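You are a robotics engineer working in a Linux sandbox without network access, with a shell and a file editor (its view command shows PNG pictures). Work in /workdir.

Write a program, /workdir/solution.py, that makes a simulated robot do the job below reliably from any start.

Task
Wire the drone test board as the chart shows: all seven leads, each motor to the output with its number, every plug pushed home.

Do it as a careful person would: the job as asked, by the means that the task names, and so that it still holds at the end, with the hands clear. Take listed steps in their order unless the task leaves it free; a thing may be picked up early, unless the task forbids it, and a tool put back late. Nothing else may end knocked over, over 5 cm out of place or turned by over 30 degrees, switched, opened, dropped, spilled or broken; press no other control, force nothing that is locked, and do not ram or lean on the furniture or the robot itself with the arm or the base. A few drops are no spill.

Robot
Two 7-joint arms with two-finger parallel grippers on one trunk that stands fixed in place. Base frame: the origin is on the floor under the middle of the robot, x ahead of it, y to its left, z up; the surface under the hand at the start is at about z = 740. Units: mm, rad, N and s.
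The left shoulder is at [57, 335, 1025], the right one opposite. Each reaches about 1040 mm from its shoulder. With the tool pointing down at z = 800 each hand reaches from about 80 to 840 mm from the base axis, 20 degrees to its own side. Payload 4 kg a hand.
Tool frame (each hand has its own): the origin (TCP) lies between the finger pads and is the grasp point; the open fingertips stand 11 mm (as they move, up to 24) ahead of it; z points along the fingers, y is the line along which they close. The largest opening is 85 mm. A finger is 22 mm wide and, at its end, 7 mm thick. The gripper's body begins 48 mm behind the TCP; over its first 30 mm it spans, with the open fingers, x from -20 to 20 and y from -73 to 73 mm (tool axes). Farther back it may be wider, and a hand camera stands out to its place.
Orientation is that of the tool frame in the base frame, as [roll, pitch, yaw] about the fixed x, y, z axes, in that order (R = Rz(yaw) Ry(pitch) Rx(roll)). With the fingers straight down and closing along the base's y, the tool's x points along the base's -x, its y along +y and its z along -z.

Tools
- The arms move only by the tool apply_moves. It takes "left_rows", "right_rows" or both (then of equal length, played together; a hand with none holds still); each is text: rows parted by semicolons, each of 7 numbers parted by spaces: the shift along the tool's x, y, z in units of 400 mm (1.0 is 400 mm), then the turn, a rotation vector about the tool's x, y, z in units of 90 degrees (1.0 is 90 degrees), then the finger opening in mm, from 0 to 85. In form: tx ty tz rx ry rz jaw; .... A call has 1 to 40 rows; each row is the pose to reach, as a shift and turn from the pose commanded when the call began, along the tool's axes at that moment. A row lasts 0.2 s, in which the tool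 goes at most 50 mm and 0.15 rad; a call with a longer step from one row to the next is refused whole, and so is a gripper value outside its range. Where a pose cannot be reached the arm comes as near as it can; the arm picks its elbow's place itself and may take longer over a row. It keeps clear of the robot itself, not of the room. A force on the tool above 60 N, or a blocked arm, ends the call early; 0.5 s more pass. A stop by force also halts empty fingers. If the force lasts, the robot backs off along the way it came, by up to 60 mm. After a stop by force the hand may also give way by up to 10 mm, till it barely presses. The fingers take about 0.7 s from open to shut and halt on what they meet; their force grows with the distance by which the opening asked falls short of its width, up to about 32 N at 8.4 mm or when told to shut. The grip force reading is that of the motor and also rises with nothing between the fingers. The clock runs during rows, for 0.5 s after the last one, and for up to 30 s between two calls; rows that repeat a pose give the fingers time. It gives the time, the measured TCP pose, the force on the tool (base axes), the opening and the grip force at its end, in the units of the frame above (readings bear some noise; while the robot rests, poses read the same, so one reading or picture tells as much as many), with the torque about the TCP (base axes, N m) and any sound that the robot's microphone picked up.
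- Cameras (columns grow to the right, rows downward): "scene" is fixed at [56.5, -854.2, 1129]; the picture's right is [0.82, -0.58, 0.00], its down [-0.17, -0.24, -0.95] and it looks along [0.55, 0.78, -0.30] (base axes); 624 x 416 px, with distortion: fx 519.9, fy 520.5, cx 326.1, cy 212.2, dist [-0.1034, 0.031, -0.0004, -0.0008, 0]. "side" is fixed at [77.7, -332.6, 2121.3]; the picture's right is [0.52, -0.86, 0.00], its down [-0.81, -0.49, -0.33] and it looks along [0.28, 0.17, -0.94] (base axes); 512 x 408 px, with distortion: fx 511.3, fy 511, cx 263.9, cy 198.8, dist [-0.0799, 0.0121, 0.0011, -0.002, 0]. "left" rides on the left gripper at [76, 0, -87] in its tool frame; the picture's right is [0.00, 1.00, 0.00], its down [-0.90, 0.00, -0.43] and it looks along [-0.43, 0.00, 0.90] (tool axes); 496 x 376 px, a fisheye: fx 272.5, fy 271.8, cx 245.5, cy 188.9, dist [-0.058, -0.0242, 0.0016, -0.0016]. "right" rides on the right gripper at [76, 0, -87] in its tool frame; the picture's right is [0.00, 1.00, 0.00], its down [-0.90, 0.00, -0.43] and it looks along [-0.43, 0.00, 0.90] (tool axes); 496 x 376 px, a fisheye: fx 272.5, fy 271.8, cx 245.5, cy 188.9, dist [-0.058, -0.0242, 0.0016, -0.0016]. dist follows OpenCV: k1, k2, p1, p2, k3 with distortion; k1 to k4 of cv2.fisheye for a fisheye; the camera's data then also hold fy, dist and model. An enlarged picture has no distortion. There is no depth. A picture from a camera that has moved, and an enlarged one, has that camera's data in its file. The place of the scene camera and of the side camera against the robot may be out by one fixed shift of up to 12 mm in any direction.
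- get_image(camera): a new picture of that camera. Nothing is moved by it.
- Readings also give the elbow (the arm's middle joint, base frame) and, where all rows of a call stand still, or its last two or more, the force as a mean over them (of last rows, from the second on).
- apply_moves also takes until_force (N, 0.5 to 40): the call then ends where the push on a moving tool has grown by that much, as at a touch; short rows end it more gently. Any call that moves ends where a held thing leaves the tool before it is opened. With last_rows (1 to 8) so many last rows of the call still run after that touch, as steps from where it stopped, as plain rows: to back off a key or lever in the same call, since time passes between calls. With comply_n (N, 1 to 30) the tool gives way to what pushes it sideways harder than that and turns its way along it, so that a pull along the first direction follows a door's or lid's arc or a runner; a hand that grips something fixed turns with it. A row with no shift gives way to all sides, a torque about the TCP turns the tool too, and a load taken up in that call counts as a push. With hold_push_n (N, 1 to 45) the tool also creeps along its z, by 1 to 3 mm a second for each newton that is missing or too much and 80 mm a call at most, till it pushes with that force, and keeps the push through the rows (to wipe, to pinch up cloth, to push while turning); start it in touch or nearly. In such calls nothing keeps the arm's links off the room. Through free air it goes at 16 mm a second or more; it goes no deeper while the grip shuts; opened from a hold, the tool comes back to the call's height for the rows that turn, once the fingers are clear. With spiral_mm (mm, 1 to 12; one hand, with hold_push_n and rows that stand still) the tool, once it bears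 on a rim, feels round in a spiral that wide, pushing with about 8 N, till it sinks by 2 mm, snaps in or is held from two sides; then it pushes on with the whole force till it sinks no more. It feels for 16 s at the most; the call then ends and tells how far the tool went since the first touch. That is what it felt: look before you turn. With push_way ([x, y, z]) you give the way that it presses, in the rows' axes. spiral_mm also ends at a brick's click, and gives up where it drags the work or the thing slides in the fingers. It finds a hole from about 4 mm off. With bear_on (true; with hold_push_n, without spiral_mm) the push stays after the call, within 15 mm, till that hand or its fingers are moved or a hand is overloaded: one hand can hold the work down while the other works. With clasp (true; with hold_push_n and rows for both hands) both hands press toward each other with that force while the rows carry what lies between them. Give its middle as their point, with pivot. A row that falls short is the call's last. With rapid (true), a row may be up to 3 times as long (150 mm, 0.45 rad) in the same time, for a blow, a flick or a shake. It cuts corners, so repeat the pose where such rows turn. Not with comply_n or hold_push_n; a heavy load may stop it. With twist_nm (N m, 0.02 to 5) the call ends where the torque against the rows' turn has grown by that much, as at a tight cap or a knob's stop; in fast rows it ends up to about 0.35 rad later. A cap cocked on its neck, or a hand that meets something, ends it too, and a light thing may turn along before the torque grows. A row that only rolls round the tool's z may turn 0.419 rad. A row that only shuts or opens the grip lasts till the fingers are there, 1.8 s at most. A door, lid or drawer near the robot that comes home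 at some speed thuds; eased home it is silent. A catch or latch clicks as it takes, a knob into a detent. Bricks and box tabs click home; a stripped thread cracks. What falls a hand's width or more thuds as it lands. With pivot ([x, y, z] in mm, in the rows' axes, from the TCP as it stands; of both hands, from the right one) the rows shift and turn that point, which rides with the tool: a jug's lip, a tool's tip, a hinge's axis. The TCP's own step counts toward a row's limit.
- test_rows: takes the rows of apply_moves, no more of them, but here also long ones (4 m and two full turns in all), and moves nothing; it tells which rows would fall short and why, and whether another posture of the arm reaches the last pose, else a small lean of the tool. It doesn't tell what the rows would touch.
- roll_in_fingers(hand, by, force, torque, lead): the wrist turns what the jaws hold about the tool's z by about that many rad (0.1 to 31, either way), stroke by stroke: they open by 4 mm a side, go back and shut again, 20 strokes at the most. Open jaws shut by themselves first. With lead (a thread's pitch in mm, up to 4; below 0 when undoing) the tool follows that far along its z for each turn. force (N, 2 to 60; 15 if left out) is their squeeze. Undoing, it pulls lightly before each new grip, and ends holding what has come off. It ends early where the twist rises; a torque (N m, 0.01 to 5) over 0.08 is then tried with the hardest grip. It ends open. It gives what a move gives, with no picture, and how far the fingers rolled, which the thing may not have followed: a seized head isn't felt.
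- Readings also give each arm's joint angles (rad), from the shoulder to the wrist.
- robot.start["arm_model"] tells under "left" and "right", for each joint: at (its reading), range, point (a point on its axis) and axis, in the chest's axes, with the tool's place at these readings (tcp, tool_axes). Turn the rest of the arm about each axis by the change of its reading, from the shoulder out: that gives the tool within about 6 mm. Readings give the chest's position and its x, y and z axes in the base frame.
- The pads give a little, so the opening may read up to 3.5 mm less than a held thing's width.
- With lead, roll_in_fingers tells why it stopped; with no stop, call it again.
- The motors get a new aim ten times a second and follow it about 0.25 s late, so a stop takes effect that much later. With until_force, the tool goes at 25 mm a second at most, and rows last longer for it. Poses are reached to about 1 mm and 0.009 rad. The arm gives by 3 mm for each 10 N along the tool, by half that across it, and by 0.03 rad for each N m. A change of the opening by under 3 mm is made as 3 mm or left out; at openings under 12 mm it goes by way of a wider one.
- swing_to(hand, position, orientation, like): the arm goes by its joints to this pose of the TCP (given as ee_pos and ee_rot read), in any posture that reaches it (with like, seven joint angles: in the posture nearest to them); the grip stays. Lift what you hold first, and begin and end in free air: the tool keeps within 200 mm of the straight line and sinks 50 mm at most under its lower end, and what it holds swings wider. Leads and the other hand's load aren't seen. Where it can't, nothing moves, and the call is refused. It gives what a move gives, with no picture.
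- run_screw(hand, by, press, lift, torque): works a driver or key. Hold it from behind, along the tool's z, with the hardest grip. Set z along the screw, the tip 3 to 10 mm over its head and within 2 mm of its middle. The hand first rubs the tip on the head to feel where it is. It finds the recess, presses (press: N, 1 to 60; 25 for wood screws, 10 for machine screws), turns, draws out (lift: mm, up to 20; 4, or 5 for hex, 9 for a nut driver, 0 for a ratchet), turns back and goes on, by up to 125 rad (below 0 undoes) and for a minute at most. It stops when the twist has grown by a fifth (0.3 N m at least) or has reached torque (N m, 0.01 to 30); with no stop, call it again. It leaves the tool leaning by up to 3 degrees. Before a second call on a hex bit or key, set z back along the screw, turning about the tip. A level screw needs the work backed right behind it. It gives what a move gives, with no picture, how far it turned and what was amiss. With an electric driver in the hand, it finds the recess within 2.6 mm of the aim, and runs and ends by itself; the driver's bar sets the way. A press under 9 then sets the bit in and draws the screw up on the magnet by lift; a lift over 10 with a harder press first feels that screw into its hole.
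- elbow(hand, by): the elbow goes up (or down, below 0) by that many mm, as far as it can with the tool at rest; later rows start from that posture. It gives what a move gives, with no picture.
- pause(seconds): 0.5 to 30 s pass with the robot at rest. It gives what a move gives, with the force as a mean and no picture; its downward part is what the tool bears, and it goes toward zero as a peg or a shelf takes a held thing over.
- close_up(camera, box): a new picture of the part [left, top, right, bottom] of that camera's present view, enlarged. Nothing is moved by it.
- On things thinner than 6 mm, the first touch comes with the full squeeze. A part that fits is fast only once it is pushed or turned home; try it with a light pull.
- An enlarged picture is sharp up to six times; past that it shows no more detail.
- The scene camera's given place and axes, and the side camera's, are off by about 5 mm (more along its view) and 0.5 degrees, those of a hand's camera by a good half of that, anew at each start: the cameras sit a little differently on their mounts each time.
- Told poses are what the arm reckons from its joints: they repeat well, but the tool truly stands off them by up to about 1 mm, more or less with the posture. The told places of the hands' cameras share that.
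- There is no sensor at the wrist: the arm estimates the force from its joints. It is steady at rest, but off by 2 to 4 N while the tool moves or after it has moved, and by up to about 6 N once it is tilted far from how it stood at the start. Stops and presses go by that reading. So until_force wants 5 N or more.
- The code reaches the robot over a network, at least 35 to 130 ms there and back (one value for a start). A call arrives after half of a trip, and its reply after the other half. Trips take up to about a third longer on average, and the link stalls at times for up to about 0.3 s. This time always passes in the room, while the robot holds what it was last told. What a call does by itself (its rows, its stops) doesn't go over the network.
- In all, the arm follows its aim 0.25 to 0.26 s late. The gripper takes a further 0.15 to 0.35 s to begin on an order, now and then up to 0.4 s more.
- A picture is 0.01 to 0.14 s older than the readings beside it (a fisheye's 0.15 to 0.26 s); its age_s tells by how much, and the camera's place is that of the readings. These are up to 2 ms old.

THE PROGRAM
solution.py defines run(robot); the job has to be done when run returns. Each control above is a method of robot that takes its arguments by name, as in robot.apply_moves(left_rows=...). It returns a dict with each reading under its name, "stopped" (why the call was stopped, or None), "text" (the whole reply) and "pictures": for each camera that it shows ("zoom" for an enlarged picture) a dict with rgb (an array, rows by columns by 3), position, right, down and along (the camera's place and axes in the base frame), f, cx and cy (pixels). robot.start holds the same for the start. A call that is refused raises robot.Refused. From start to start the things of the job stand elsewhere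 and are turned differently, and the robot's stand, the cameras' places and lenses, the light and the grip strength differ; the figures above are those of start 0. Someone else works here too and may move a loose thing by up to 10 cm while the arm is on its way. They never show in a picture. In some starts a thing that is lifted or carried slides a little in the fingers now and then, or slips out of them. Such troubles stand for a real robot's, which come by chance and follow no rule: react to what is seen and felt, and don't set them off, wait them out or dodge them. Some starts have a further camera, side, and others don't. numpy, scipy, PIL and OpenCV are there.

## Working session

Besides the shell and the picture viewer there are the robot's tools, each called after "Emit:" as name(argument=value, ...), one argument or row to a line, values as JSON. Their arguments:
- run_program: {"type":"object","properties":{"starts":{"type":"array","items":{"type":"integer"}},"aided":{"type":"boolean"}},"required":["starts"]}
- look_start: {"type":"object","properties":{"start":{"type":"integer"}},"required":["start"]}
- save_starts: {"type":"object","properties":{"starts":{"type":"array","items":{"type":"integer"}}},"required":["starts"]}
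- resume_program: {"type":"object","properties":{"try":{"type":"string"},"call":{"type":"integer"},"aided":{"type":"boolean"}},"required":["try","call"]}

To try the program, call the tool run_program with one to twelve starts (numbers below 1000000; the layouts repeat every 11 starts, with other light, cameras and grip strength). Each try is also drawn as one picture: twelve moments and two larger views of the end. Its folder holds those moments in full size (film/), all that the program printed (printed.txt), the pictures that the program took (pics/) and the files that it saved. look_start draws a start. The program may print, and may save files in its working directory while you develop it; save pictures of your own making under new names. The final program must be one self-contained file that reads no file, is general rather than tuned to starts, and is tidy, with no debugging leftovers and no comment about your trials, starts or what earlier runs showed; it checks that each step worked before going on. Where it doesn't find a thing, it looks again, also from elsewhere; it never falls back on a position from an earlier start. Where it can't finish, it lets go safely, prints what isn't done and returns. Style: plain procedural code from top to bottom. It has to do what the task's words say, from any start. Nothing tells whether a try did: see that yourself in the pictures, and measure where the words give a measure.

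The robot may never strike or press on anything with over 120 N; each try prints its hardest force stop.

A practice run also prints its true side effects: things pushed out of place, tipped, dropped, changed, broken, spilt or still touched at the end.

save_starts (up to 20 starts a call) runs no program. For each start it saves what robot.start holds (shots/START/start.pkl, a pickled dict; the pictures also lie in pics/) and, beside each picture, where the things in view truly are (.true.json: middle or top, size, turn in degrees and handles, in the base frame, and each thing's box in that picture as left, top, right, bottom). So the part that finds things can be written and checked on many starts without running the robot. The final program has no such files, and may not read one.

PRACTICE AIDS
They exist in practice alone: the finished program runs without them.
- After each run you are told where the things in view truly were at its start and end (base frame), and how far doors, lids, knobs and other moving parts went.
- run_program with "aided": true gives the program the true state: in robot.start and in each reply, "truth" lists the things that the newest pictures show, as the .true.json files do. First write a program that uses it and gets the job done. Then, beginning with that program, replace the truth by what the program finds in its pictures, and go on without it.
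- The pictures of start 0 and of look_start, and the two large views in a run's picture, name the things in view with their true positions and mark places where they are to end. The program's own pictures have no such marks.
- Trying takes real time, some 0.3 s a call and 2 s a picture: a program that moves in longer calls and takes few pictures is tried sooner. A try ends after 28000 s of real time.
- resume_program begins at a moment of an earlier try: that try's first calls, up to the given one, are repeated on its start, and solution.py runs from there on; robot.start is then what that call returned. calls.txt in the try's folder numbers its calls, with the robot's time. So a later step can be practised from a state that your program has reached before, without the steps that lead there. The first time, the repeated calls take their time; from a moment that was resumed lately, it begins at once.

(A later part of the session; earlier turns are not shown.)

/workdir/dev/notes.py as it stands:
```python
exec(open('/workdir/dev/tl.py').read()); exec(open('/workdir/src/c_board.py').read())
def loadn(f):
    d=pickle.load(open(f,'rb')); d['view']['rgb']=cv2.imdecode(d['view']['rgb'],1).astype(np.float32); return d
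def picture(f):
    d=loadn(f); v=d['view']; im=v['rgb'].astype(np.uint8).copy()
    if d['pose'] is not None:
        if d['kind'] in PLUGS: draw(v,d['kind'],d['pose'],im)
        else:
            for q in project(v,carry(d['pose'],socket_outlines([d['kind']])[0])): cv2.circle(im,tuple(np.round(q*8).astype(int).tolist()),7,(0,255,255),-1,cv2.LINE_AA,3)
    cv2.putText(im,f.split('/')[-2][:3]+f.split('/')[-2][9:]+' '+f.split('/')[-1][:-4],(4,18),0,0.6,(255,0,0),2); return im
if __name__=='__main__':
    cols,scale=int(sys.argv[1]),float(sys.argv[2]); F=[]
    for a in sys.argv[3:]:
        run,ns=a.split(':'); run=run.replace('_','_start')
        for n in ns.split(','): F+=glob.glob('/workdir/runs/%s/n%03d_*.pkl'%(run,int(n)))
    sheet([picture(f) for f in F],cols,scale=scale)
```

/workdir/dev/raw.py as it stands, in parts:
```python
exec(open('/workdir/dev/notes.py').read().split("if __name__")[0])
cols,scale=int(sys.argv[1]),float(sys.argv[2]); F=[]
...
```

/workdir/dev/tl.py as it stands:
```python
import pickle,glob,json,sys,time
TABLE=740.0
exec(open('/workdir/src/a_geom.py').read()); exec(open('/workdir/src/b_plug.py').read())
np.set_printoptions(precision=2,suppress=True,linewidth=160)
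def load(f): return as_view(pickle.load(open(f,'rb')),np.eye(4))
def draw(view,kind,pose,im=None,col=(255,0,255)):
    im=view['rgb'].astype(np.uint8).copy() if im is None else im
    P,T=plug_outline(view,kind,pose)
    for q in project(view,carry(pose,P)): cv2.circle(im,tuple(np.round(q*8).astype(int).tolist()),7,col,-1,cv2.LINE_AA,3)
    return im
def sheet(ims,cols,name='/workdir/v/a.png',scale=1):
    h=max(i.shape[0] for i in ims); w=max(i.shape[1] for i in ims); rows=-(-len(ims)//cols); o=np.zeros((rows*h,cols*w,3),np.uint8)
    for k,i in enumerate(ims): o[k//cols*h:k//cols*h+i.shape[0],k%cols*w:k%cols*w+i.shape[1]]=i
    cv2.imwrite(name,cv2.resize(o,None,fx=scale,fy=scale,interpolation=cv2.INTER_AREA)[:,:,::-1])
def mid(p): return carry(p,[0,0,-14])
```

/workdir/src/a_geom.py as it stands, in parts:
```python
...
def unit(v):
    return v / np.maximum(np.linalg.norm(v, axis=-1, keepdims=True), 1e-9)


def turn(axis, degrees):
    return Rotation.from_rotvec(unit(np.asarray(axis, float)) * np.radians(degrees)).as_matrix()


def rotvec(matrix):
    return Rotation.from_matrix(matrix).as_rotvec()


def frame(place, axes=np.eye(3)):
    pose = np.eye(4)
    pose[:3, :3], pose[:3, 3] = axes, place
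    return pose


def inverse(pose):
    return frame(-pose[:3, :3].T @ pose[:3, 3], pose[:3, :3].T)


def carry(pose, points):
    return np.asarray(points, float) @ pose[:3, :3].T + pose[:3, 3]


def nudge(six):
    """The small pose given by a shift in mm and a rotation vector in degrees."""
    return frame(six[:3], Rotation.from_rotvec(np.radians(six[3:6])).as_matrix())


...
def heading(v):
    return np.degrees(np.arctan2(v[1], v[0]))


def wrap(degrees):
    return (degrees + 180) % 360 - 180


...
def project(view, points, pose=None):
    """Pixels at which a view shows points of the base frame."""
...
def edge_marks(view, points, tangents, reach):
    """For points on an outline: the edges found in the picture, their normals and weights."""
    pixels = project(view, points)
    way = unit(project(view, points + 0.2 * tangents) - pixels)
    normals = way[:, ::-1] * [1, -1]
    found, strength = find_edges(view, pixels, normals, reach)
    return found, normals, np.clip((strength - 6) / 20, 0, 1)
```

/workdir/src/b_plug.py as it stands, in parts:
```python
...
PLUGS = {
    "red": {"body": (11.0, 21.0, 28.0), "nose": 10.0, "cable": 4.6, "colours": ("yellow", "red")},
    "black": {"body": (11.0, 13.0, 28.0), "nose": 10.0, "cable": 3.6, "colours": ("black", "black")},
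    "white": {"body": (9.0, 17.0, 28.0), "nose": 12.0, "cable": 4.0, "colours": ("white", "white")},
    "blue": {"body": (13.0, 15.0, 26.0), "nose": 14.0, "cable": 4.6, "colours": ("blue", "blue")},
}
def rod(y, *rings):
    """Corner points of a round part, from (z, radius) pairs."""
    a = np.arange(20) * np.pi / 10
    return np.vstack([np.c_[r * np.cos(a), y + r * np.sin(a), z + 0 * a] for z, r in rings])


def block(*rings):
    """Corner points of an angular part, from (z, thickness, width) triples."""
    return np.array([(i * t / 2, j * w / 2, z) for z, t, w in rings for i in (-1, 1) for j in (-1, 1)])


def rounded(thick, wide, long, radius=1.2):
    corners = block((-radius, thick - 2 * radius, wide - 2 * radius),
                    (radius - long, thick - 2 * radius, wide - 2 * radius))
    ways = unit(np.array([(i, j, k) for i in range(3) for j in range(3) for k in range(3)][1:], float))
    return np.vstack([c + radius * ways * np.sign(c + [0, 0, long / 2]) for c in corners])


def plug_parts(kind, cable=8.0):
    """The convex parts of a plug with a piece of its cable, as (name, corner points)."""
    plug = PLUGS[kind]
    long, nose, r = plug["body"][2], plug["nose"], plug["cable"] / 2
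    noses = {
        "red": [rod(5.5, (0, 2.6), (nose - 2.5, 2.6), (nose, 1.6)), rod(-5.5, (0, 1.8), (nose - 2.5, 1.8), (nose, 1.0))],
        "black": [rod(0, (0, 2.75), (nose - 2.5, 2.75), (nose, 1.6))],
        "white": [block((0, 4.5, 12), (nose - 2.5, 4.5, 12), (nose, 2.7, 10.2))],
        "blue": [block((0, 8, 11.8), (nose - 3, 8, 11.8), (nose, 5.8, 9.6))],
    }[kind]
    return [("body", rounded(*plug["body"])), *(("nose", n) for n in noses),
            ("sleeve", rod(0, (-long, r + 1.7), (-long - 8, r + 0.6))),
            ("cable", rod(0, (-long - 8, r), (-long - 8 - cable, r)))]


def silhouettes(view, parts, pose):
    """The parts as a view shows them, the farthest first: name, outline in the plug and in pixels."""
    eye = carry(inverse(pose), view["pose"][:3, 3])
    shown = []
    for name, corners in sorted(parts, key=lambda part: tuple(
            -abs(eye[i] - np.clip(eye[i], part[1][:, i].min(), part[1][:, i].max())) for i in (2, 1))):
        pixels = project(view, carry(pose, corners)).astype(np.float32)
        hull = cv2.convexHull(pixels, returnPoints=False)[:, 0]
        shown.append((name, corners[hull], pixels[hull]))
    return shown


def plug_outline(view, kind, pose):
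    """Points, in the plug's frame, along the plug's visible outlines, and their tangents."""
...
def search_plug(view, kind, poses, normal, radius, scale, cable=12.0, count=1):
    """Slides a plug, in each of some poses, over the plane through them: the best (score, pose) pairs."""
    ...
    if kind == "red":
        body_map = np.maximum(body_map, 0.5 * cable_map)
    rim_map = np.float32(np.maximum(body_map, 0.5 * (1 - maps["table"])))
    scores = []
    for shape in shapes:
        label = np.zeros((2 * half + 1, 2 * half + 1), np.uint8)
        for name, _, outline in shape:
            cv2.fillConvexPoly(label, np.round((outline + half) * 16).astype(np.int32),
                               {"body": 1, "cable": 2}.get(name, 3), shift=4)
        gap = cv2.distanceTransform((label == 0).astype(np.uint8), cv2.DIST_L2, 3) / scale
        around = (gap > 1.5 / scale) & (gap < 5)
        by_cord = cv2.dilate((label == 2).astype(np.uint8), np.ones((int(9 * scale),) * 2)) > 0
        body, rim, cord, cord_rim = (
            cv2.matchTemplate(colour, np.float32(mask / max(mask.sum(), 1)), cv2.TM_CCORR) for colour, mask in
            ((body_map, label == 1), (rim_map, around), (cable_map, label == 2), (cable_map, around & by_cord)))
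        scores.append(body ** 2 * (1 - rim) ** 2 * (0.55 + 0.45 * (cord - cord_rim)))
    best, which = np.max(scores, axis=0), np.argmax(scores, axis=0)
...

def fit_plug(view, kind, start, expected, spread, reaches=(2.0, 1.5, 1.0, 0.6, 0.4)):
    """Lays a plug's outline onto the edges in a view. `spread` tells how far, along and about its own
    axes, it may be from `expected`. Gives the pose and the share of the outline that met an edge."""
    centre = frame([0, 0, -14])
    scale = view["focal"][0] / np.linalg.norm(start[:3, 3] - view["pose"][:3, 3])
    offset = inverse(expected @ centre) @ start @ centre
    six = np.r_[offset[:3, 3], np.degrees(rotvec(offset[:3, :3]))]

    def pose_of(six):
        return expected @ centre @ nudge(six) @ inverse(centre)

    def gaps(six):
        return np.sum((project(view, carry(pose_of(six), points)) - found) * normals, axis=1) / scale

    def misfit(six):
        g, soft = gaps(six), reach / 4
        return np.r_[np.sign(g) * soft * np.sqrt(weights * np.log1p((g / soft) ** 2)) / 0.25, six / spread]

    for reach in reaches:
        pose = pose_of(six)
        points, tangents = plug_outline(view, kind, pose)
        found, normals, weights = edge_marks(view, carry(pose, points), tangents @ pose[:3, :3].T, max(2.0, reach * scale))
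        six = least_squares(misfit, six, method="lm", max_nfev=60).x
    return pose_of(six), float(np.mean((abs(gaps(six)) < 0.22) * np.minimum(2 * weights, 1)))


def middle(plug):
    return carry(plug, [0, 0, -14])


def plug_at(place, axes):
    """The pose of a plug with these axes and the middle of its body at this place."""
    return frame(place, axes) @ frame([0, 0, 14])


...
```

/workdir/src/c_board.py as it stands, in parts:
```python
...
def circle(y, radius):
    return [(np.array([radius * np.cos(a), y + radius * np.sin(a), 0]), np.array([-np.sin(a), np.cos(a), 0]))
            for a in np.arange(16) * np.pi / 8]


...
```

View /workdir/v/a.png

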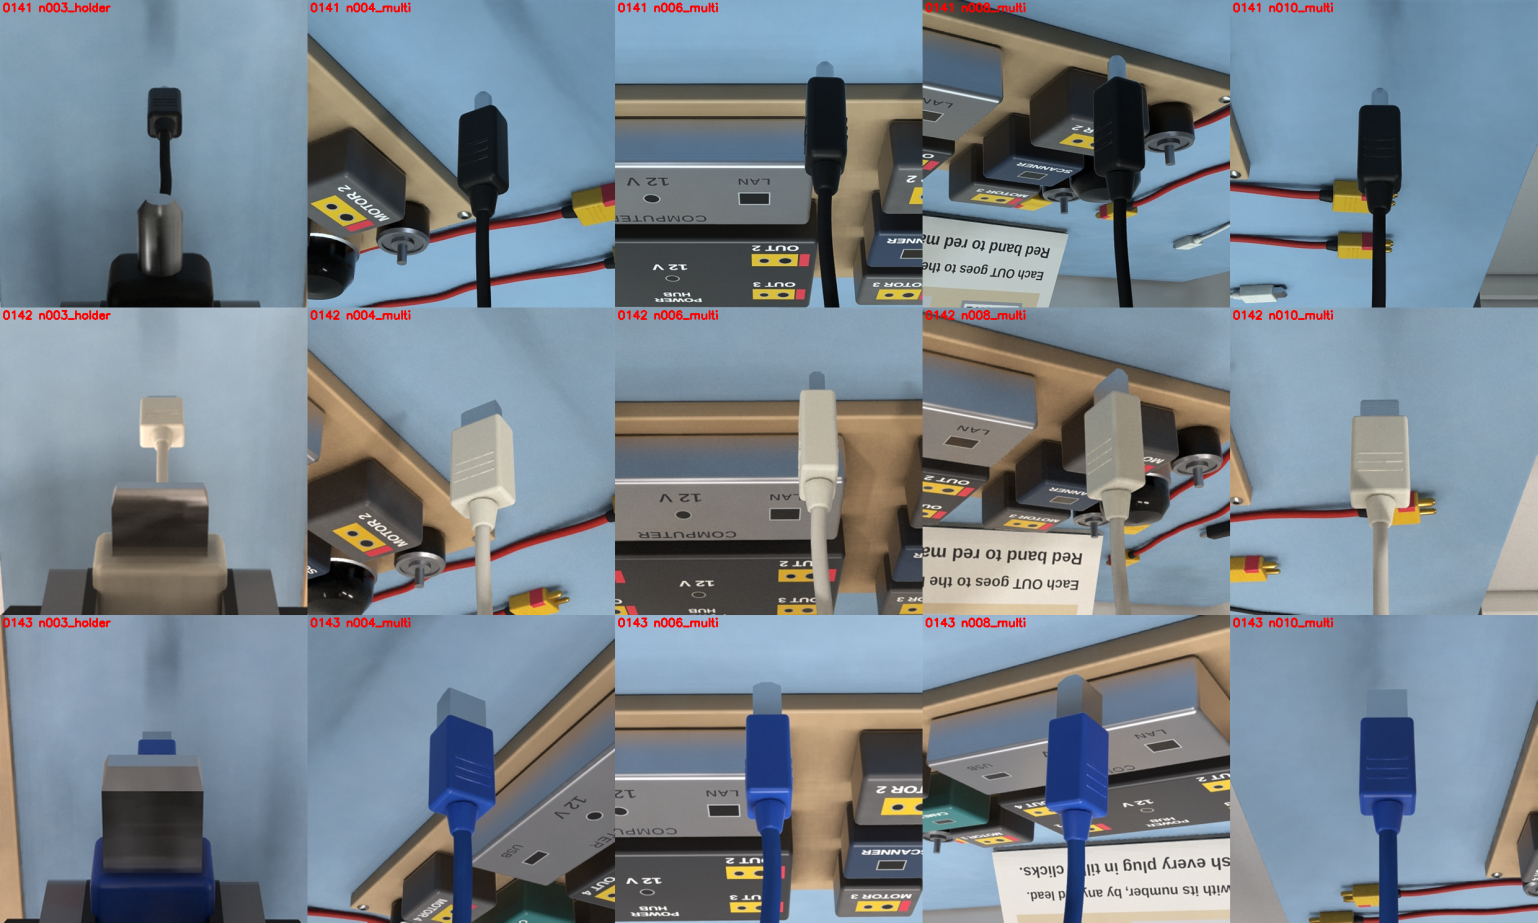

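```bash
cd /workdir && grep -v '^n0' runs/014_start2/log.txt | tail -22 | cut -c1-260; python3 - <<'E'
import pickle
s=pickle.load(open('/workdir/shots/0/start.pkl','rb'))
for h in ('left','right'): print([j['range'] for j in s['arm_model'][h]['joints']] if 'joints' in s['arm_model'][h] else s['arm_model'][h].keys())
E
cat dev/kin.py
```

```text
  c26 t=60.5 apply  l [440.2 334.9 780.8] q=[ 2.  -1.9 -1.1 -1.1] F=[1.2, -1.5, 0.4] w=29.2
  c27 t=62.0 apply {'until_force': 8} l [440.8 334.7 765.5] q=[ 2.  -1.9 -1.1 -1.1] F=[-0.1, -0.6, 1.5] w=29.2
  c28 t=63.4 apply  l [440.7 334.7 765.4] q=[ 2.1 -1.8 -1.1 -1.1] F=[0.7, -1.1, 1.1] w=17.2
  c29 t=66.6 apply  l [ 510.4  334.3 1090.5] q=[ 1.3 -2.3 -1.8 -0.6] F=[2.9, -0.8, -1.9] w=17.2
  c30 t=70.2 apply  l [ 450.1  389.6 1090.1] q=[ 1.5 -2.4 -1.8  0.9] F=[1.1, -1.2, -0.4] w=17.2
  c31 t=74.0 apply  l [ 443.9   70.3 1084.8] q=[ 1.3 -2.4 -1.7  0.4] F=[1.0, -0.6, 0.5] w=17.2 | r [444.4 -82.2 917.6] q=[ 1.9 -2.  -1.1  0.2] F=[-0.5, -1.7, -0.1] w=85.2
  c32 t=88.5 pause {'seconds': 14} 
  c35 t=91.2 apply  r [420.6 -49.3 906.1] q=[ 2.2 -1.7 -0.6 -0.8] F=[0.0, -1.1, -0.4] w=85.2
  c37 t=93.8 apply  r [404.4 -33.2 905.2] q=[ 2.2 -1.6 -0.8 -1.7] F=[-0.4, -2.4, 1.2] w=85.2
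  c39 t=96.3 apply  r [397.5 -12.1 905.6] q=[ 2.  -1.8 -1.1 -2.2] F=[-1.3, -0.9, 0.5] w=85.2
  c41 t=99.1 apply  r [394.3 -41.4 889.5] q=[ 2.5 -1.1 -1.5 -2.2] F=[-0.3, -1.4, 0.6] w=85.2
     >> right hand out of reach, approached as far as the arm can: row 7 (row 7: joint 4 at its end (1 is at the shoulder); short by 11.0 mm and 0.157 rad)
trouble the right hand ended 23 mm and 20 degrees short of its goal
  c43 t=100.2 apply  r [397.4 -41.2 890.3] q=[ 2.5 -1.  -1.5 -2.2] F=[-0.2, -1.6, 0.6] w=85.2
     >> right hand out of reach, approached as far as the arm can: row 2 (row 2: joint 4 at its end (1 is at the shoulder); short by 5.0 mm and 0.07 rad)
trouble the right hand ended 62 mm and 61 degrees short of its goal
  c45 t=104.3 apply  r [441.7 -30.4 931.2] q=[ 1.7 -2.  -1.5  0. ] F=[-1.2, -1.1, -1.0] w=85.2
  c47 t=106.4 apply  r [442.6 -44.9 888.4] q=[ 1.9 -1.8 -1.2  0. ] F=[0.6, -1.4, 1.3] w=85.2
  c49 t=107.9 apply  r [442.5 -55.3 905.2] q=[ 1.9 -1.9 -1.2  0.1] F=[-0.2, -1.0, -0.3] w=85.2
  c51 t=110.4 apply  r [463.9 -49.3 905.6] q=[ 1.5 -2.  -1.5  0.8] F=[0.1, -2.2, -0.5] w=85.2
  c53 t=112.6 apply  r [478.3 -37.1 906. ] q=[ 1.2 -2.1 -1.8  1.3] F=[-0.8, -1.1, -0.8] w=85.2
[{'name': 'yellow power plug', 'centre': [434.0, 168.0, 745.0], 'size': [21.0, 11.0, 46.0], 'yaw': -83.0, 'tilt': 90, 'foot_top_z': [740.0, 751.0]}, {'name': 'yellow power plug', 'centre': [720.0, 204.0, 745.0], 'size': [21.0, 11.0, 46.0], 'yaw': -83.0, 'tilt'
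dict_keys(['at', 'range', 'point', 'axis', 'slides', 'tcp', 'tool_axes'])
dict_keys(['at', 'range', 'point', 'axis', 'slides', 'tcp', 'tool_axes'])
import numpy as np,pickle
from scipy.spatial.transform import Rotation as Rot
d=pickle.load(open('/workdir/shots/0/start.pkl','rb')); AM=d['arm_model']; CH=np.array(d['chest position'])
def rot(ax,a):
    K=np.array([[0,-ax[2],ax[1]],[ax[2],0,-ax[0]],[-ax[1],ax[0],0]]); return np.eye(3)+np.sin(a)*K+(1-np.cos(a))*K@K
def Rx(a): return rot([1,0,0],a)
def Ry(a): return rot([0,1,0],a)
def Rz(a): return rot([0,0,1],a)
def fk(h,q):
    m=AM[h]; R=np.eye(3); t=np.zeros(3); P=[];A=[]
    for i in range(7):
        ax=np.array(m['axis'][i]); ax/=np.linalg.norm(ax); p=np.array(m['point'][i])
        P.append(R@p+t+CH); A.append(R@ax)
        r=rot(ax,q[i]-m['at'][i]); t=t+R@(p-r@p); R=R@r
    return R@np.array(m['tcp'])+t+CH, R@np.array(m['tool_axes']).T, np.array(P), np.array(A)
def elbow_for(h,p,R,sw):
    s=np.array([60,335 if h=='left' else -335,1025.]); w=p-309.5*R[:,2]; L=np.linalg.norm(w-s); n=(w-s)/L
    a=(420.8**2-314.3**2+L*L)/(2*L)
    if abs(a)>420.8: return None
    up=np.array([0,0,1.])-n*n[2]; up/=np.linalg.norm(up); out=np.cross(up,n)*(1 if h=='left' else -1)
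    return s+a*n+np.sqrt(420.8**2-a*a)*(up*np.cos(sw)+out*np.sin(sw))
def ik(h,p,R,sw,q0=None):
    p=np.array(p,float); e=elbow_for(h,p,R,sw)
    if e is None: return None
    q=np.array(AM[h]['at'] if q0 is None else q0,float)
    for it in range(200):
        p1,R1,P,A=fk(h,q)
        J=np.vstack([np.cross(A,p1-P).T,300*A.T,0.05*np.c_[np.cross(A[:3],P[3]-P[:3]).T,np.zeros((3,4))]])
        err=np.r_[p-p1,300*Rot.from_matrix(R@R1.T).as_rotvec(),0.05*(e-P[3])]
        dq=np.linalg.solve(J.T@J+20*np.eye(7),J.T@err); dq*=min(1,0.3/np.abs(dq).max()); q+=dq
        if np.abs(dq).max()<1e-4: break
    if q[5]<0: q[4]+=np.pi;q[5]*=-1;q[6]+=np.pi
    return (q+np.pi)%(2*np.pi)-np.pi
def flip(q):
    q=q.copy(); q[4]+=np.pi;q[5]*=-1;q[6]+=np.pi; return (q+np.pi)%(2*np.pi)-np.pi
D=np.diag([-1.,1,-1]); rad=np.radians
if __name__=='__main__':
    np.set_printoptions(precision=2,suppress=True,linewidth=150)
    phi=rad(32)
    def show(name,h,p,R):
        print(name,h,p,' | '.join('%d: %s'%(s,(lambda q:'--' if q is None else np.array2string(flip(q)[3:]))(ik(h,p,R,rad(s)))) for s in (30,55,80)))
    for h,sg in (('left',1),('right',-1)):
        for y in (260,0,-350):
            show('taker',h,[480,y,830],Rz(-sg*rad(90))@D@Ry(-phi))
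            for psi in (60,90):
                show('holdG%d'%psi,h,[550,y,1070],Ry(-rad(psi))@Rz(-sg*rad(90))@D@Ry(-phi))
            show('holdR',h,[480,y+sg*70,1085],Rz(-sg*rad(90))@D)
        for p in ([645,-107,810],[540,-52,810],[645,75,810],[540,250,810]) if h=='left' else ([645,-180,810],[540,-180,810],[645,0,810],[540,-350,810]):
            show('ins',h,p,D@Ry(-phi))
        for p in ([420,sg*200,765],[420,sg*420,765],[780,sg*300,765]):
            show('pick',h,p,D)
```

```bash
cd /workdir && cat > dev/dims2.py <<'E'
exec(open('/workdir/dev/notes.py').read().split("if __name__")[0])
# parametric model: body t,w,l ; nose t,w,l, chamfer len, chamfer amt; sleeve r0,r1,len
P0={'red':[11,21,28,2.6,1.8,10,2.5,1.0,4.0,2.9,8],'black':[11,13,28,5.5,5.5,10,2.5,1.1,3.5,2.4,8],'white':[9,17,28,4.5,12,12,2.5,0.9,3.7,2.6,8],'blue':[12,15,26,7.5,11.8,14,3,1.1,4,2.9,8]}
def parts_of(kind,p):
    t,w,l,nt,nw,nl,cl,ca,r0,r1,sl=p
    if kind=='red': noses=[rod(5.5,(0,nt),(nl-cl,nt),(nl,nt-ca)),rod(-5.5,(0,nw),(nl-cl,nw),(nl,nw-ca*0.8))]
    elif kind=='black': noses=[rod(0,(0,nt/2),(nl-cl,nt/2),(nl,nt/2-ca))]
    else: noses=[block((0,nt,nw),(nl-cl,nt,nw),(nl,nt-2*ca,nw-2*ca))]
    r=PLUGS[kind]['cable']/2
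    return [("body",rounded(t,w,l)),*(("nose",n) for n in noses),("sleeve",rod(0,(-l,r0),(-l-sl,r1))),("cable",rod(0,(-l-sl,r),(-l-sl-8,r)))]
def outline_idx(view,parts,pose):
    eye = carry(inverse(pose), view["pose"][:3, 3]); base=np.cumsum([0]+[len(c) for _,c in parts]); shown=[]
    order=sorted(range(len(parts)),key=lambda k: tuple(-abs(eye[i]-np.clip(eye[i],parts[k][1][:,i].min(),parts[k][1][:,i].max())) for i in (2,1)))
    for k in order:
        px=project(view,carry(pose,parts[k][1])).astype(np.float32); h=cv2.convexHull(px,returnPoints=False)[:,0]; shown.append((k,h,px[h]))
    A=[];B=[];S=[]
    for i,(k,h,_) in enumerate(shown):
        if parts[k][0]=='cable': continue
        c=parts[k][1][h]; sides=np.roll(c,-1,0)-c; L=np.linalg.norm(sides,axis=1); ends=np.r_[0,np.cumsum(L)]
        for pl in np.arange(0.25,ends[-1],0.5):
            s=np.searchsorted(ends,pl)-1; f=(pl-ends[s])/L[s]; px=project(view,carry(pose,c[s]+f*sides[s]))
            if all(cv2.pointPolygonTest(cov,tuple(px),True)<-2 for _,_,cov in shown[i+1:]): A.append(base[k]+h[s]);B.append(base[k]+h[(s+1)%len(h)]);S.append(f)
    return np.array(A),np.array(B),np.array(S)[:,None]
for st,kind in enumerate(('red','black','white','blue')):
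    if len(sys.argv)>1 and kind not in sys.argv: continue
    N=[loadn(f) for f in sorted(glob.glob('/workdir/runs/014_start%d/n*_multi.pkl'%st))]; V=[n['view'] for n in N]; exp=N[0]['pose']
    # triangulate from coarse searches
    A=np.zeros((3,3));b=np.zeros(3)
    for v in V:
        e=v['pose'][:3,3]; (s,p),=search_plug(v,kind,[exp],middle(exp)-e,25,2.0); d=unit(middle(p)-e); M=np.eye(3)-np.outer(d,d); A+=M;b+=M@e
    exp=plug_at(np.linalg.solve(A,b),exp[:3,:3]); C=frame([0,0,-14]); p0=np.array(P0[kind],float)
    x=np.r_[np.zeros(6),p0,np.zeros(2*len(V))]
    pose_of=lambda x: exp@C@nudge(x[:6])@inverse(C)
    for it,reach in enumerate((3,2.5,2,1.5,1.5,1,1,0.7,0.5,0.4,0.4)):
        parts=parts_of(kind,x[6:17]); allc=np.vstack([c for _,c in parts]); pose=pose_of(x); D=[]
        for k,v in enumerate(V):
            a,b_,s=outline_idx(v,parts,pose); sc=v['focal'][0]/np.linalg.norm(pose[:3,3]-v['pose'][:3,3]); vv=dict(v,middle=v['middle']+x[17+2*k:19+2*k]*sc)
            D.append((a,b_,s,sc,*edge_marks(vv,carry(pose,allc[a]*(1-s)+allc[b_]*s),unit(allc[b_]-allc[a])@pose[:3,:3].T,max(2,reach*sc))))
        def gaps(x):
            allc=np.vstack([c for _,c in parts_of(kind,x[6:17])]); pose=pose_of(x)
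            return [np.sum((project(v,carry(pose,allc[a]*(1-s)+allc[b_]*s))+x[17+2*k:19+2*k]*sc-f)*n,1)/sc for k,(v,(a,b_,s,sc,f,n,w)) in enumerate(zip(V,D))]
        W=np.concatenate([d[-1] for d in D])
        def mis(x):
            g=np.concatenate(gaps(x)); soft=reach/4
            return np.r_[np.sign(g)*soft*np.sqrt(W*np.log1p((g/soft)**2))/0.25,(x[6:17]-p0)/(0.05 if it<2 else 1.0),x[17:]/0.15]
        x=least_squares(mis,x,method='lm',max_nfev=200).x
    pose=pose_of(x); print(kind,'at',middle(pose),'axis',pose[:3,2],'yaw %.1f'%(heading(pose[:3,1])-90)); print('  dims',x[6:17]); print('  shifts',x[17:]); print('  share',np.array([np.mean(abs(g)<0.2) for g in gaps(x)]))
    ims=[]
    allc=np.vstack([c for _,c in parts_of(kind,x[6:17])])
    for k,(v,(a,b_,s,sc,f,n,w)) in enumerate(zip(V,D)):
        im=v['rgb'].astype(np.uint8).copy(); q=project(v,carry(pose,allc[a]*(1-s)+allc[b_]*s))+x[17+2*k:19+2*k]*sc; c=q.mean(0).astype(int)
        im=cv2.resize(im,None,fx=2,fy=2,interpolation=cv2.INTER_CUBIC)
        for p in q[::2]: cv2.circle(im,tuple(np.round((p*2+0.5)*8).astype(int).tolist()),7,(255,0,255),-1,cv2.LINE_AA,3)
        ims.append(cv2.getRectSubPix(im,(300,620),(2.0*c[0],2.0*c[1])))
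    sheet([ims[i] for i in (0,2,4,6,9)],5,name='/workdir/v/d_%s.png'%kind)
E
time python3 dev/dims2.py
```

```text
red at [442.07  26.29 832.63] axis [-0.    0.01 -1.  ] yaw -89.9
  dims [10.89 20.83 27.85  2.5   1.87  9.79  1.92  0.97  4.22  3.25  7.19]
  shifts [ 0.49  0.1   0.48  0.28  0.37  0.62 -1.09  0.18 -1.09 -0.31  0.96  0.04 -0.19 -0.23 -0.35 -0.35 -0.38 -0.23 -0.45 -0.17]
  share [0.91 0.84 0.82 0.91 0.88 0.85 0.91 0.92 0.93 0.9 ]
black at [444.12  17.48 820.43] axis [-0.    0.05 -1.  ] yaw -270.0
  dims [ 9.82 12.7  35.31  5.46  5.5   9.87  1.96  1.33  1.8   1.79  8.  ]
  shifts [ 0.1   0.07  0.   -0.16 -0.08 -0.21 -0.07 -0.18 -0.71 -0.02 -0.06  0.34  0.15 -0.01  0.11 -0.06 -0.25  0.25 -0.22  0.16]
  share [0.8  0.78 0.61 0.84 0.85 0.82 0.83 0.86 0.89 0.8 ]
white at [442.19   1.15 821.6 ] axis [-0.    0.02 -1.  ] yaw 89.8
  dims [ 9.85 16.96 27.81  4.25 12.27  9.26  1.92  1.13  4.32  3.22  7.41]
  shifts [ 0.15  0.09  0.36  0.18  0.52  0.51  0.4   0.32  0.13  0.24  0.03  0.1  -0.16 -0.14 -0.12 -0.33  0.29 -0.55  0.89 -0.53]
  share [0.98 0.97 0.93 0.96 0.95 0.95 0.98 0.98 0.94 0.91]
blue at [446.76  15.97 829.42] axis [ 0.   -0.01 -1.  ] yaw -90.2
  dims [11.72 14.75 25.69  7.91 11.76 13.28  2.1   2.29  4.22  3.11  7.3 ]
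  shifts [-0.09  0.42 -0.38  0.18 -0.17 -0.1   0.21 -0.06  0.16  0.04  0.1   0.31  0.17 -0.02 -0.16 -0.51 -0.34 -0.32 -0.21  0.21]
  share [0.99 0.97 0.84 0.95 0.94 0.95 0.97 0.98 0.97 0.97]
real	0m20.005s
user	0m20.046s
sys	0m0.140s
```

```bash
cd /workdir && tail -1 runs/014_start1/log.txt | grep -o "{'name': 'black[^}]*}" ; sed -i "s/'black':\[11,13,28,5.5,5.5,10,2.5,1.1,3.5,2.4,8\]/'black':[10,13,30,5.5,5.5,10,2,1.3,4.2,3.0,7.5]/" dev/dims2.py && python3 dev/dims2.py black && python3 -c "
import cv2,numpy as np
cv2.imwrite('/workdir/v/a.png',np.vstack([cv2.imread('/workdir/v/d_%s.png'%k) for k in ('black','blue')]))"
```

```text
{'name': 'black barrel plug', 'centre': [445.0, 74.0, 1066.0], 'size': [13.0, 11.0, 46.0], 'yaw': -180.0, 'tilt': 90, 'foot_top_z': [1061.0, 1072.0]}
{'name': 'black barrel plug', 'centre': [445.0, 18.0, 818.0], 'size': [13.0, 11.0, 46.0], 'yaw': -180.0, 'tilt': 2, 'foot_top_z': [795.0, 841.0]}
black at [444.12  17.49 820.43] axis [-0.    0.05 -1.  ] yaw -270.0
  dims [ 9.81 12.7  35.32  5.46  5.5   9.85  1.93  1.32  1.8   1.79  7.49]
  shifts [ 0.1   0.07  0.   -0.15 -0.09 -0.2  -0.07 -0.18 -0.71 -0.02 -0.06  0.34  0.15 -0.01  0.11 -0.06 -0.25  0.25 -0.22  0.17]
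  share [0.78 0.79 0.6  0.85 0.84 0.82 0.83 0.86 0.89 0.8 ]
```

View /workdir/v/a.png

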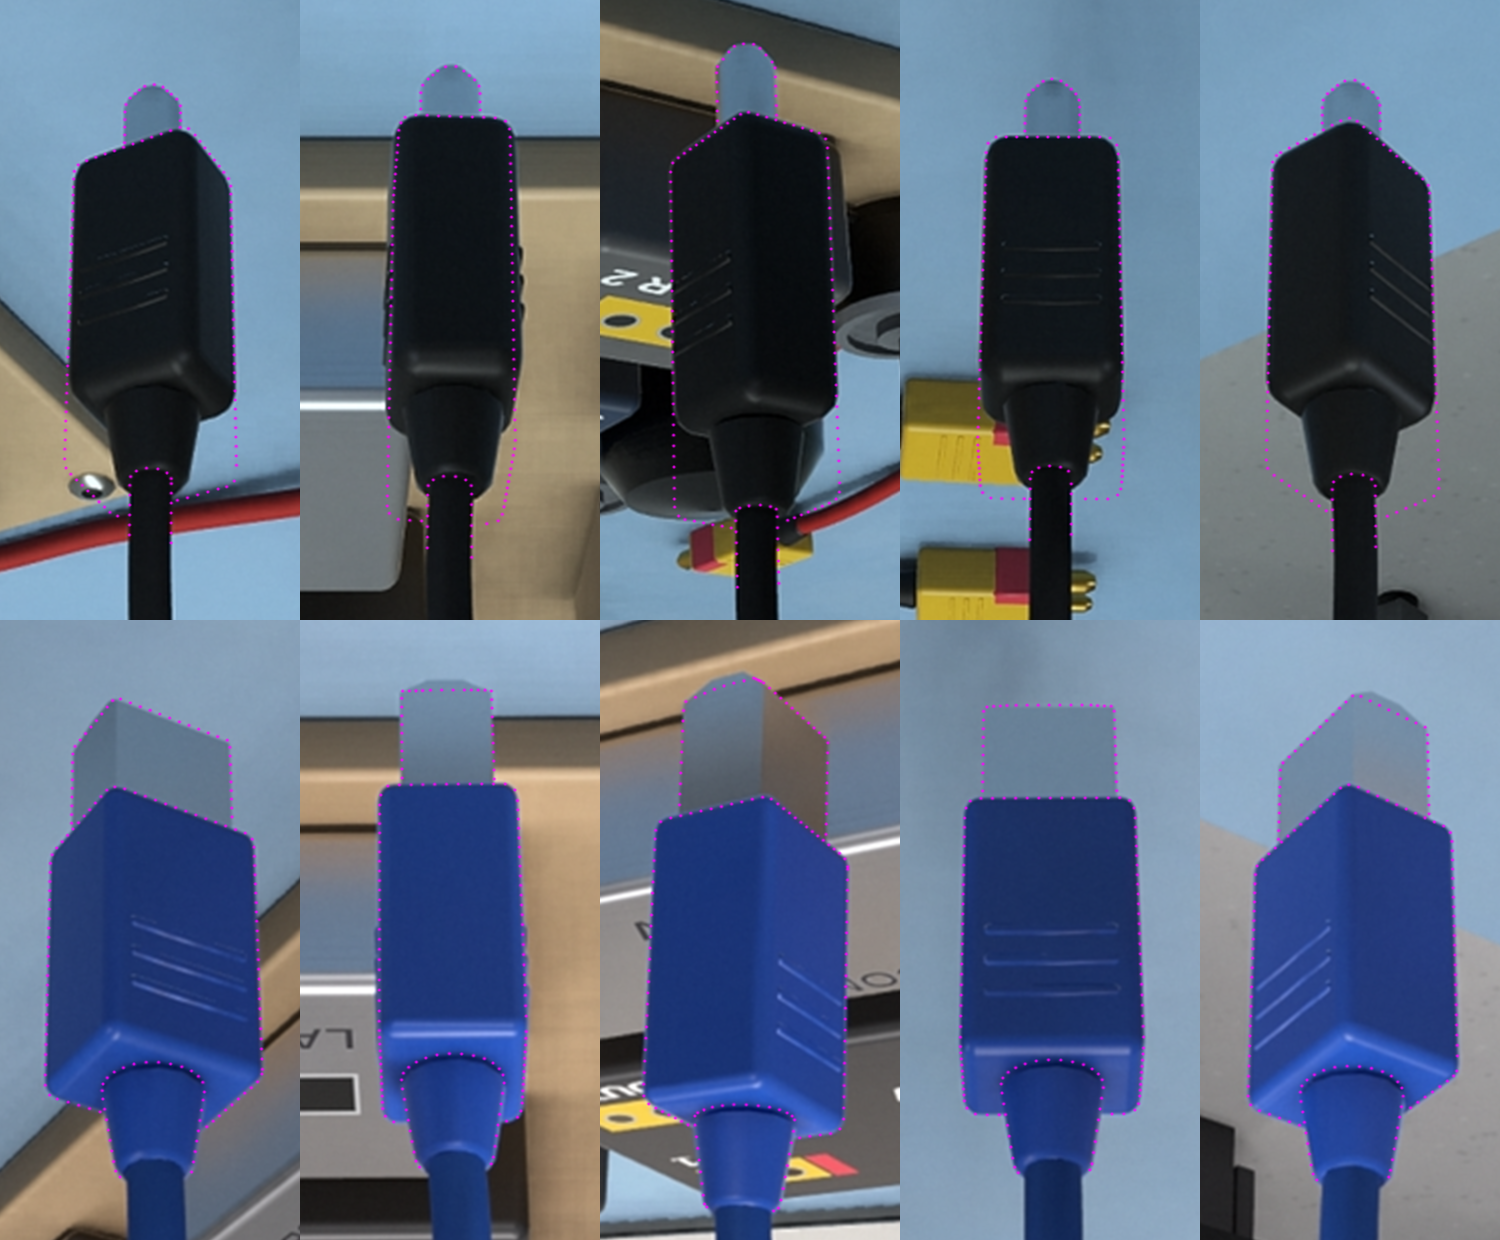

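```bash
cd /workdir && python3 - <<'E'
import re
s=open('src/b_plug.py').read()
s=s.replace('''    "white": {"body": (9.0, 17.0, 28.0), "nose": 12.0, "cable": 4.0, "colours": ("white", "white")},
    "blue": {"body": (13.0, 15.0, 26.0), "nose": 14.0, "cable": 4.6, "colours": ("blue", "blue")},''','''    "white": {"body": (10.0, 17.0, 28.0), "nose": 9.5, "cable": 4.0, "colours": ("white", "white")},
    "blue": {"body": (12.0, 15.0, 26.0), "nose": 13.8, "cable": 4.6, "colours": ("blue", "blue")},''')
a=s.index('    noses = {'); b=s.index('def silhouettes')
s=s[:a]+'''    noses = {
        "red": [rod(5.5, (0, 2.55), (nose - 2, 2.55), (nose, 1.5)), rod(-5.5, (0, 1.9), (nose - 2, 1.9), (nose, 1.1))],
        "black": [rod(0, (0, 2.75), (nose - 2, 2.75), (nose, 1.45))],
        "white": [block((0, 4.4, 12.4), (nose - 2, 4.4, 12.4), (nose, 2.2, 10.2))],
        "blue": [block((0, 8, 11.9), (nose - 2.5, 8, 11.9), (nose, 4.6, 8.5))],
    }[kind]
    return [("body", rounded(*plug["body"])), *(("nose", n) for n in noses),
            ("sleeve", rod(0, (-long, 4.3), (-long - 7.4, 3.2))),
            ("cable", rod(0, (-long - 7.4, r), (-long - 7.4 - cable, r)))]


'''+s[b:]
a=s.index('def fit_plug'); b=s.index('def middle')
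s=s[:a]+'''def fit_plug(views, kind, start, expected, spread, reaches=(2.0, 1.5, 1.0, 0.6, 0.4)):
    """Lays a plug's outline onto the edges in some views. `spread` tells how far, along and about its own
    axes, it may be from `expected`. Gives the pose and the share of the outline that met an edge."""
    centre = frame([0, 0, -14])
    scales = [view["focal"][0] / np.linalg.norm(middle(start) - view["pose"][:3, 3]) for view in views]
    offset = inverse(expected @ centre) @ start @ centre
    values = np.r_[offset[:3, 3], np.degrees(rotvec(offset[:3, :3])), np.zeros(2 * len(views))]
    spread = np.r_[spread, np.full(2 * len(views), 0.25 if len(views) > 1 else 0.02)]

    def pose_of(values):
        return expected @ centre @ nudge(values) @ inverse(centre)

    def gaps(values):
        pose = pose_of(values)
        return np.concatenate([np.sum(((project(view, carry(pose, points)) - found) / scale + drift) * normals, axis=1)
                               for view, scale, drift, (points, found, normals, _) in
                               zip(views, scales, values[6:].reshape(-1, 2), marks)])

    def misfit(values):
        g, soft = gaps(values), reach / 4
        return np.r_[np.sign(g) * soft * np.sqrt(weights * np.log1p((g / soft) ** 2)) / 0.25, values / spread]

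    for reach in reaches:
        pose, marks = pose_of(values), []
        for view, scale, drift in zip(views, scales, values[6:].reshape(-1, 2)):
            points, tangents = plug_outline(view, kind, pose)
            marks.append((points, *edge_marks(dict(view, middle=view["middle"] + drift * scale), carry(pose, points),
                                              tangents @ pose[:3, :3].T, max(2.0, reach * scale))))
        weights = np.concatenate([mark[3] for mark in marks])
        values = least_squares(misfit, values, method="lm", max_nfev=6 * len(values)).x
    return pose_of(values), float(np.mean((abs(gaps(values)) < 0.22) * np.minimum(2 * weights, 1)))


def crossing(views, points):
    """Where the rays from some views through a point each come closest to one another."""
    eyes = [view["pose"][:3, 3] for view in views]
    across = [np.eye(3) - np.outer(unit(point - eye), unit(point - eye)) for eye, point in zip(eyes, points)]
    return np.linalg.solve(sum(across), sum(a @ eye for a, eye in zip(across, eyes)))


def spun(plug, degrees):
    """The same plug, turned about the upright through its middle."""
    return plug_at(middle(plug), turn(Z, degrees) @ plug[:3, :3])


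'''+s[b:]
s=s.replace('''                               {"body": 1, "cable": 2}.get(name, 3), shift=4)''','''                               {"body": 1, "cable": 2, "sleeve": 3 if kind == "red" else 1, "nose": 3}[name], shift=4)''')
open('src/b_plug.py','w').write(s)
E
cat > dev/t5.py <<'E'
exec(open('/workdir/dev/notes.py').read().split("if __name__")[0])
import itertools
T={'red':([442.07,26.29,832.63],-90),'black':([444.1,17.4,819.5],90),'white':([442.19,1.15,821.6],90),'blue':([446.76,15.97,829.42],-90)}
def locate(views,kind,expected):
    found=[]; guess=expected
    for v in views:
        (s,p),=search_plug(v,kind,[spun(guess,a) for a in (-60,-30,0,30,60,90)],Z,25,1.4); found.append(middle(p))
    c=crossing(views,found); res=[]
    for a in range(-60,91,30):
        st=plug_at(c,turn(Z,a)@expected[:3,:3])
        res.append(fit_plug(views,kind,st,st,np.array([4,4,4,3,3,15]),(3,2,1.2,0.6)))
    return res,c
for st,kind in enumerate(('red','black','white','blue')):
    N=[loadn(f) for f in sorted(glob.glob('/workdir/runs/014_start%d/n*_multi.pkl'%st))]; V=[n['view'] for n in N]; exp=N[0]['pose']
    for pair in ((7,0),(7,8),(5,0),(1,0),(1,2),(8,9)):
        t=time.time(); res,c=locate([V[i] for i in pair],kind,spun(exp,13)); t=time.time()-t
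        p,s=max(res,key=lambda r:r[1])
        print(kind,pair,'c',c-T[kind][0],'best',middle(p)-T[kind][0],p[:2,2],' '.join('%.0f:%.2f'%(wrap(heading(q[:3,1])-90-T[kind][1]),s) for q,s in res),'%.1fs'%t)
E
python3 dev/t5.py
```

```text
red (7, 0) c [-0.64  2.74  1.94] best [ 0.2  -0.45 -0.62] [-0.    0.01] -49:0.43 -0:0.94 -0:0.94 46:0.48 46:0.50 109:0.30 0.7s
red (7, 8) c [-0.61 -0.22 -0.04] best [-0.59 -0.78 -1.07] [-0.    0.01] -46:0.51 -0:0.93 -0:0.93 46:0.45 46:0.45 134:0.51 0.6s
red (5, 0) c [ 1.61 -1.3  -1.41] best [ 0.9  -0.69 -0.8 ] [-0.    0.01] -46:0.47 -0:0.91 -0:0.91 47:0.52 47:0.52 106:0.32 0.5s
red (1, 0) c [ 0.88  0.28 -0.17] best [ 0.91 -0.2  -0.39] [-0.    0.01] -57:0.38 -0:0.89 -0:0.89 55:0.40 57:0.40 110:0.36 0.7s
red (1, 2) c [-0.    0.78  0.98] best [ 1.27  0.2  -0.19] [0.   0.01] -58:0.32 0:0.92 0:0.92 43:0.32 54:0.34 121:0.31 0.7s
red (8, 9) c [0.16 1.14 0.91] best [-1.07 -0.53 -1.11] [-0.    0.01] -49:0.39 0:0.92 0:0.92 46:0.33 69:0.33 125:0.42 0.7s
black (7, 0) c [-0.53  0.26  3.75] best [ 0.87  3.85 -1.82] [0.   0.04] -76:0.50 -4:0.71 -2:0.63 2:0.64 84:0.53 104:0.51 0.8s
black (7, 8) c [-0.11  4.17 -1.57] best [-1.06  4.68 -2.39] [-0.    0.04] -2:0.61 -2:0.61 4:0.76 76:0.51 76:0.51 96:0.46 0.6s
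black (5, 0) c [0.25 1.84 2.56] best [ 0.92  3.11 -1.63] [0.01 0.04] -77:0.48 -4:0.65 -5:0.67 -3:0.63 87:0.52 103:0.47 0.6s
black (1, 0) c [ 0.12  2.57 -0.38] best [ 0.85  1.33 -0.45] [0.01 0.05] -45:0.61 11:0.56 11:0.55 39:0.45 113:0.50 113:0.51 0.7s
black (1, 2) c [-0.09  3.02 -5.92] best [ 1.94  1.17 -2.57] [0.01 0.05] -43:0.33 -43:0.34 10:0.50 30:0.20 59:0.37 111:0.30 0.7s
black (8, 9) c [ 1.33  1.65 -3.81] best [-1.46  2.37 -1.  ] [-0.01  0.05] -33:0.36 -11:0.55 15:0.38 41:0.48 87:0.49 87:0.49 0.8s
white (7, 0) c [ 0.8   3.52 -1.03] best [ 0.19  0.57 -0.62] [0.   0.04] -49:0.57 -0:0.98 -0:0.98 3:0.75 58:0.36 131:0.56 0.6s
white (7, 8) c [ 1.31 -1.44 -1.4 ] best [-0.03 -0.13 -0.55] [-0.    0.04] -0:0.96 0:0.97 0:0.96 52:0.61 52:0.59 92:0.32 0.6s
white (5, 0) c [-0.46 -0.1   1.93] best [ 0.16  0.9  -0.87] [-0.    0.03] -52:0.55 0:0.96 0:0.96 0:0.96 58:0.36 128:0.58 0.5s
white (1, 0) c [-0.74  1.03  1.07] best [ 0.6   1.06 -0.77] [0.   0.03] -55:0.47 0:0.98 1:0.98 45:0.29 84:0.33 130:0.48 0.6s
white (1, 2) c [ 2.15  2.67 -0.55] best [ 1.07  0.79 -0.52] [0.   0.03] -54:0.40 0:0.98 0:0.97 37:0.31 70:0.41 119:0.43 0.7s
white (8, 9) c [ 1.66 -2.77 -1.83] best [-0.43 -0.36 -0.82] [-0.    0.03] -17:0.31 -1:0.91 -1:0.91 55:0.48 53:0.54 95:0.39 0.6s
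blue (7, 0) c [-0.33 -0.26  0.51] best [ 0.59 -2.17 -1.84] [ 0.   -0.02] 0:0.86 0:0.89 0:0.89 71:0.62 71:0.62 93:0.38 0.6s
blue (7, 8) c [-0.26 -0.07  0.09] best [-0.65 -1.43 -1.76] [-0.   -0.01] -72:0.63 -1:0.89 -0:0.89 -0:0.89 77:0.40 108:0.64 0.5s
blue (5, 0) c [ 0.56 -2.31 -0.84] best [ 0.78 -2.36 -2.16] [ 0.01 -0.02] -0:0.88 -0:0.89 -0:0.89 73:0.60 73:0.60 100:0.37 0.5s
blue (1, 0) c [-0.62  0.16  0.5 ] best [ 2.04 -2.44 -2.06] [ 0.   -0.01] -42:0.31 -1:0.92 -1:0.92 51:0.54 72:0.66 72:0.66 0.5s
blue (1, 2) c [-1.03  0.48  0.75] best [ 1.88 -0.84 -1.57] [ 0.01 -0.01] -55:0.40 -1:0.91 -1:0.91 51:0.39 71:0.44 71:0.45 0.5s
blue (8, 9) c [-0.07  0.33 -0.33] best [-1.8  -1.56 -1.85] [ 0. -0.] -46:0.40 0:0.93 0:0.93 21:0.43 107:0.68 107:0.67 0.6s
```

```bash
cd /workdir && sed -i "s/'black':\[10,13,30,5.5,5.5,10,2,1.3,4.2,3.0,7.5\]/'black':[10,12.8,28,5.5,5.5,10,2,1.3,4.2,3.1,7.4]/; s/x=np.r_\[np.zeros(6),p0/exp=plug_at(np.array([444.1,17.4,820.3]),exp[:3,:3]) if kind=='black' else exp; x=np.r_[np.zeros(6),p0/; s/(0.05 if it<2 else 1.0)/(0.02 if it<5 else 0.3)/" dev/dims2.py && python3 dev/dims2.py
```

```text
red at [442.07  26.29 832.61] axis [-0.    0.01 -1.  ] yaw -89.9
  dims [10.89 20.83 27.84  2.51  1.87  9.85  2.05  1.02  4.23  3.21  7.33]
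  shifts [ 0.49  0.11  0.48  0.28  0.38  0.59 -1.08  0.19 -1.09 -0.3   0.96  0.03 -0.19 -0.23 -0.35 -0.34 -0.38 -0.22 -0.45 -0.17]
  share [0.9  0.84 0.82 0.92 0.89 0.84 0.91 0.92 0.93 0.9 ]
black at [444.12  17.6  820.39] axis [-0.    0.04 -1.  ] yaw -269.8
  dims [ 9.79 12.7  27.09  5.46  5.5   9.83  1.96  1.36  4.51  3.12  7.76]
  shifts [ 0.09  0.1   0.   -0.21 -0.04 -0.22 -0.11 -0.21 -0.74 -0.03 -0.06  0.36  0.17 -0.    0.13 -0.08 -0.24  0.25 -0.17  0.24]
  share [0.8  0.79 0.6  0.83 0.85 0.83 0.84 0.84 0.82 0.87]
white at [442.19   1.17 821.57] axis [-0.    0.02 -1.  ] yaw 89.7
  dims [ 9.83 16.97 27.82  4.22 12.24 10.17  2.64  2.01  4.32  3.19  7.49]
  shifts [ 0.14  0.09  0.36  0.2   0.5   0.43  0.39  0.34  0.11  0.25  0.03  0.11 -0.16 -0.09 -0.12 -0.31  0.31 -0.56  0.91 -0.54]
  share [0.99 0.97 0.83 0.95 0.95 0.95 0.95 0.95 0.93 0.9 ]
blue at [446.76  15.96 829.41] axis [ 0.   -0.01 -1.  ] yaw -90.2
  dims [11.73 14.75 25.68  7.89 11.77 13.47  2.31  2.23  4.22  3.05  7.55]
  shifts [-0.09  0.44 -0.38  0.17 -0.16 -0.1   0.22 -0.05  0.16  0.04  0.1   0.3   0.17 -0.03 -0.17 -0.49 -0.35 -0.33 -0.22  0.2 ]
  share [0.97 0.95 0.82 0.94 0.94 0.95 0.92 0.98 0.97 0.97]
```

```bash
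cd /workdir && sed -i 's/rounded(t,w,l)),/rounded(t,w,l,RAD)),/; s/^P0=/import os; RAD=float(os.environ.get("RAD",1.2))\nP0=/' dev/dims2.py && (RAD=0.9 python3 dev/dims2.py | grep -v shifts > /tmp/a & RAD=1.6 python3 dev/dims2.py | grep -v shifts > /tmp/b; wait; cat /tmp/a /tmp/b)
```

```text
red at [442.06  26.29 832.74] axis [-0.    0.01 -1.  ] yaw -89.9
  dims [10.76 20.74 27.64  2.52  1.88  9.96  2.04  1.03  4.19  3.24  7.35]
  share [0.88 0.82 0.81 0.88 0.88 0.83 0.91 0.92 0.91 0.88]
black at [444.14  17.54 820.43] axis [-0.    0.04 -1.  ] yaw -270.0
  dims [ 9.48 12.69 27.38  5.45  5.5   9.89  2.01  1.43  4.11  3.21  7.39]
  share [0.78 0.71 0.5  0.84 0.77 0.8  0.88 0.88 0.78 0.81]
white at [442.19   1.17 821.64] axis [-0.    0.02 -1.  ] yaw 89.5
  dims [ 9.57 16.9  27.69  4.2  12.23 10.25  2.64  2.02  4.29  3.21  7.53]
  share [0.96 0.96 0.66 0.93 0.9  0.94 0.94 0.95 0.93 0.89]
blue at [446.75  15.97 829.53] axis [ 0.   -0.01 -1.  ] yaw -90.3
  dims [11.53 14.67 25.52  7.88 11.79 13.55  2.3   2.22  4.19  3.08  7.56]
  share [0.9  0.94 0.75 0.95 0.95 0.95 0.9  0.98 0.96 0.95]
red at [442.09  26.28 832.46] axis [-0.    0.01 -1.  ] yaw -89.8
  dims [11.09 20.97 28.11  2.51  1.87  9.71  2.05  1.03  4.26  3.18  7.26]
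  share [0.92 0.85 0.87 0.91 0.87 0.82 0.9  0.91 0.94 0.9 ]
black at [444.12  17.63 820.3 ] axis [-0.    0.04 -1.  ] yaw -269.7
  dims [10.18 12.75 27.31  5.47  5.5   9.75  1.95  1.36  4.43  3.14  7.6 ]
  share [0.87 0.88 0.67 0.81 0.82 0.88 0.87 0.86 0.9  0.94]
white at [442.17   1.16 821.47] axis [-0.    0.03 -1.  ] yaw 89.9
  dims [10.1  17.09 28.04  4.43 12.06 11.68  2.56  1.16  4.38  3.16  7.42]
  share [0.92 0.95 0.94 0.92 0.9  0.92 0.91 0.92 0.91 0.83]
blue at [446.77  15.93 829.26] axis [ 0.   -0.01 -1.  ] yaw -90.2
  dims [12.   14.86 25.92  7.91 11.76 13.48  2.46  2.25  4.28  3.01  7.51]
  share [0.88 0.94 0.87 0.93 0.93 0.97 0.95 0.94 0.96 0.98]
```

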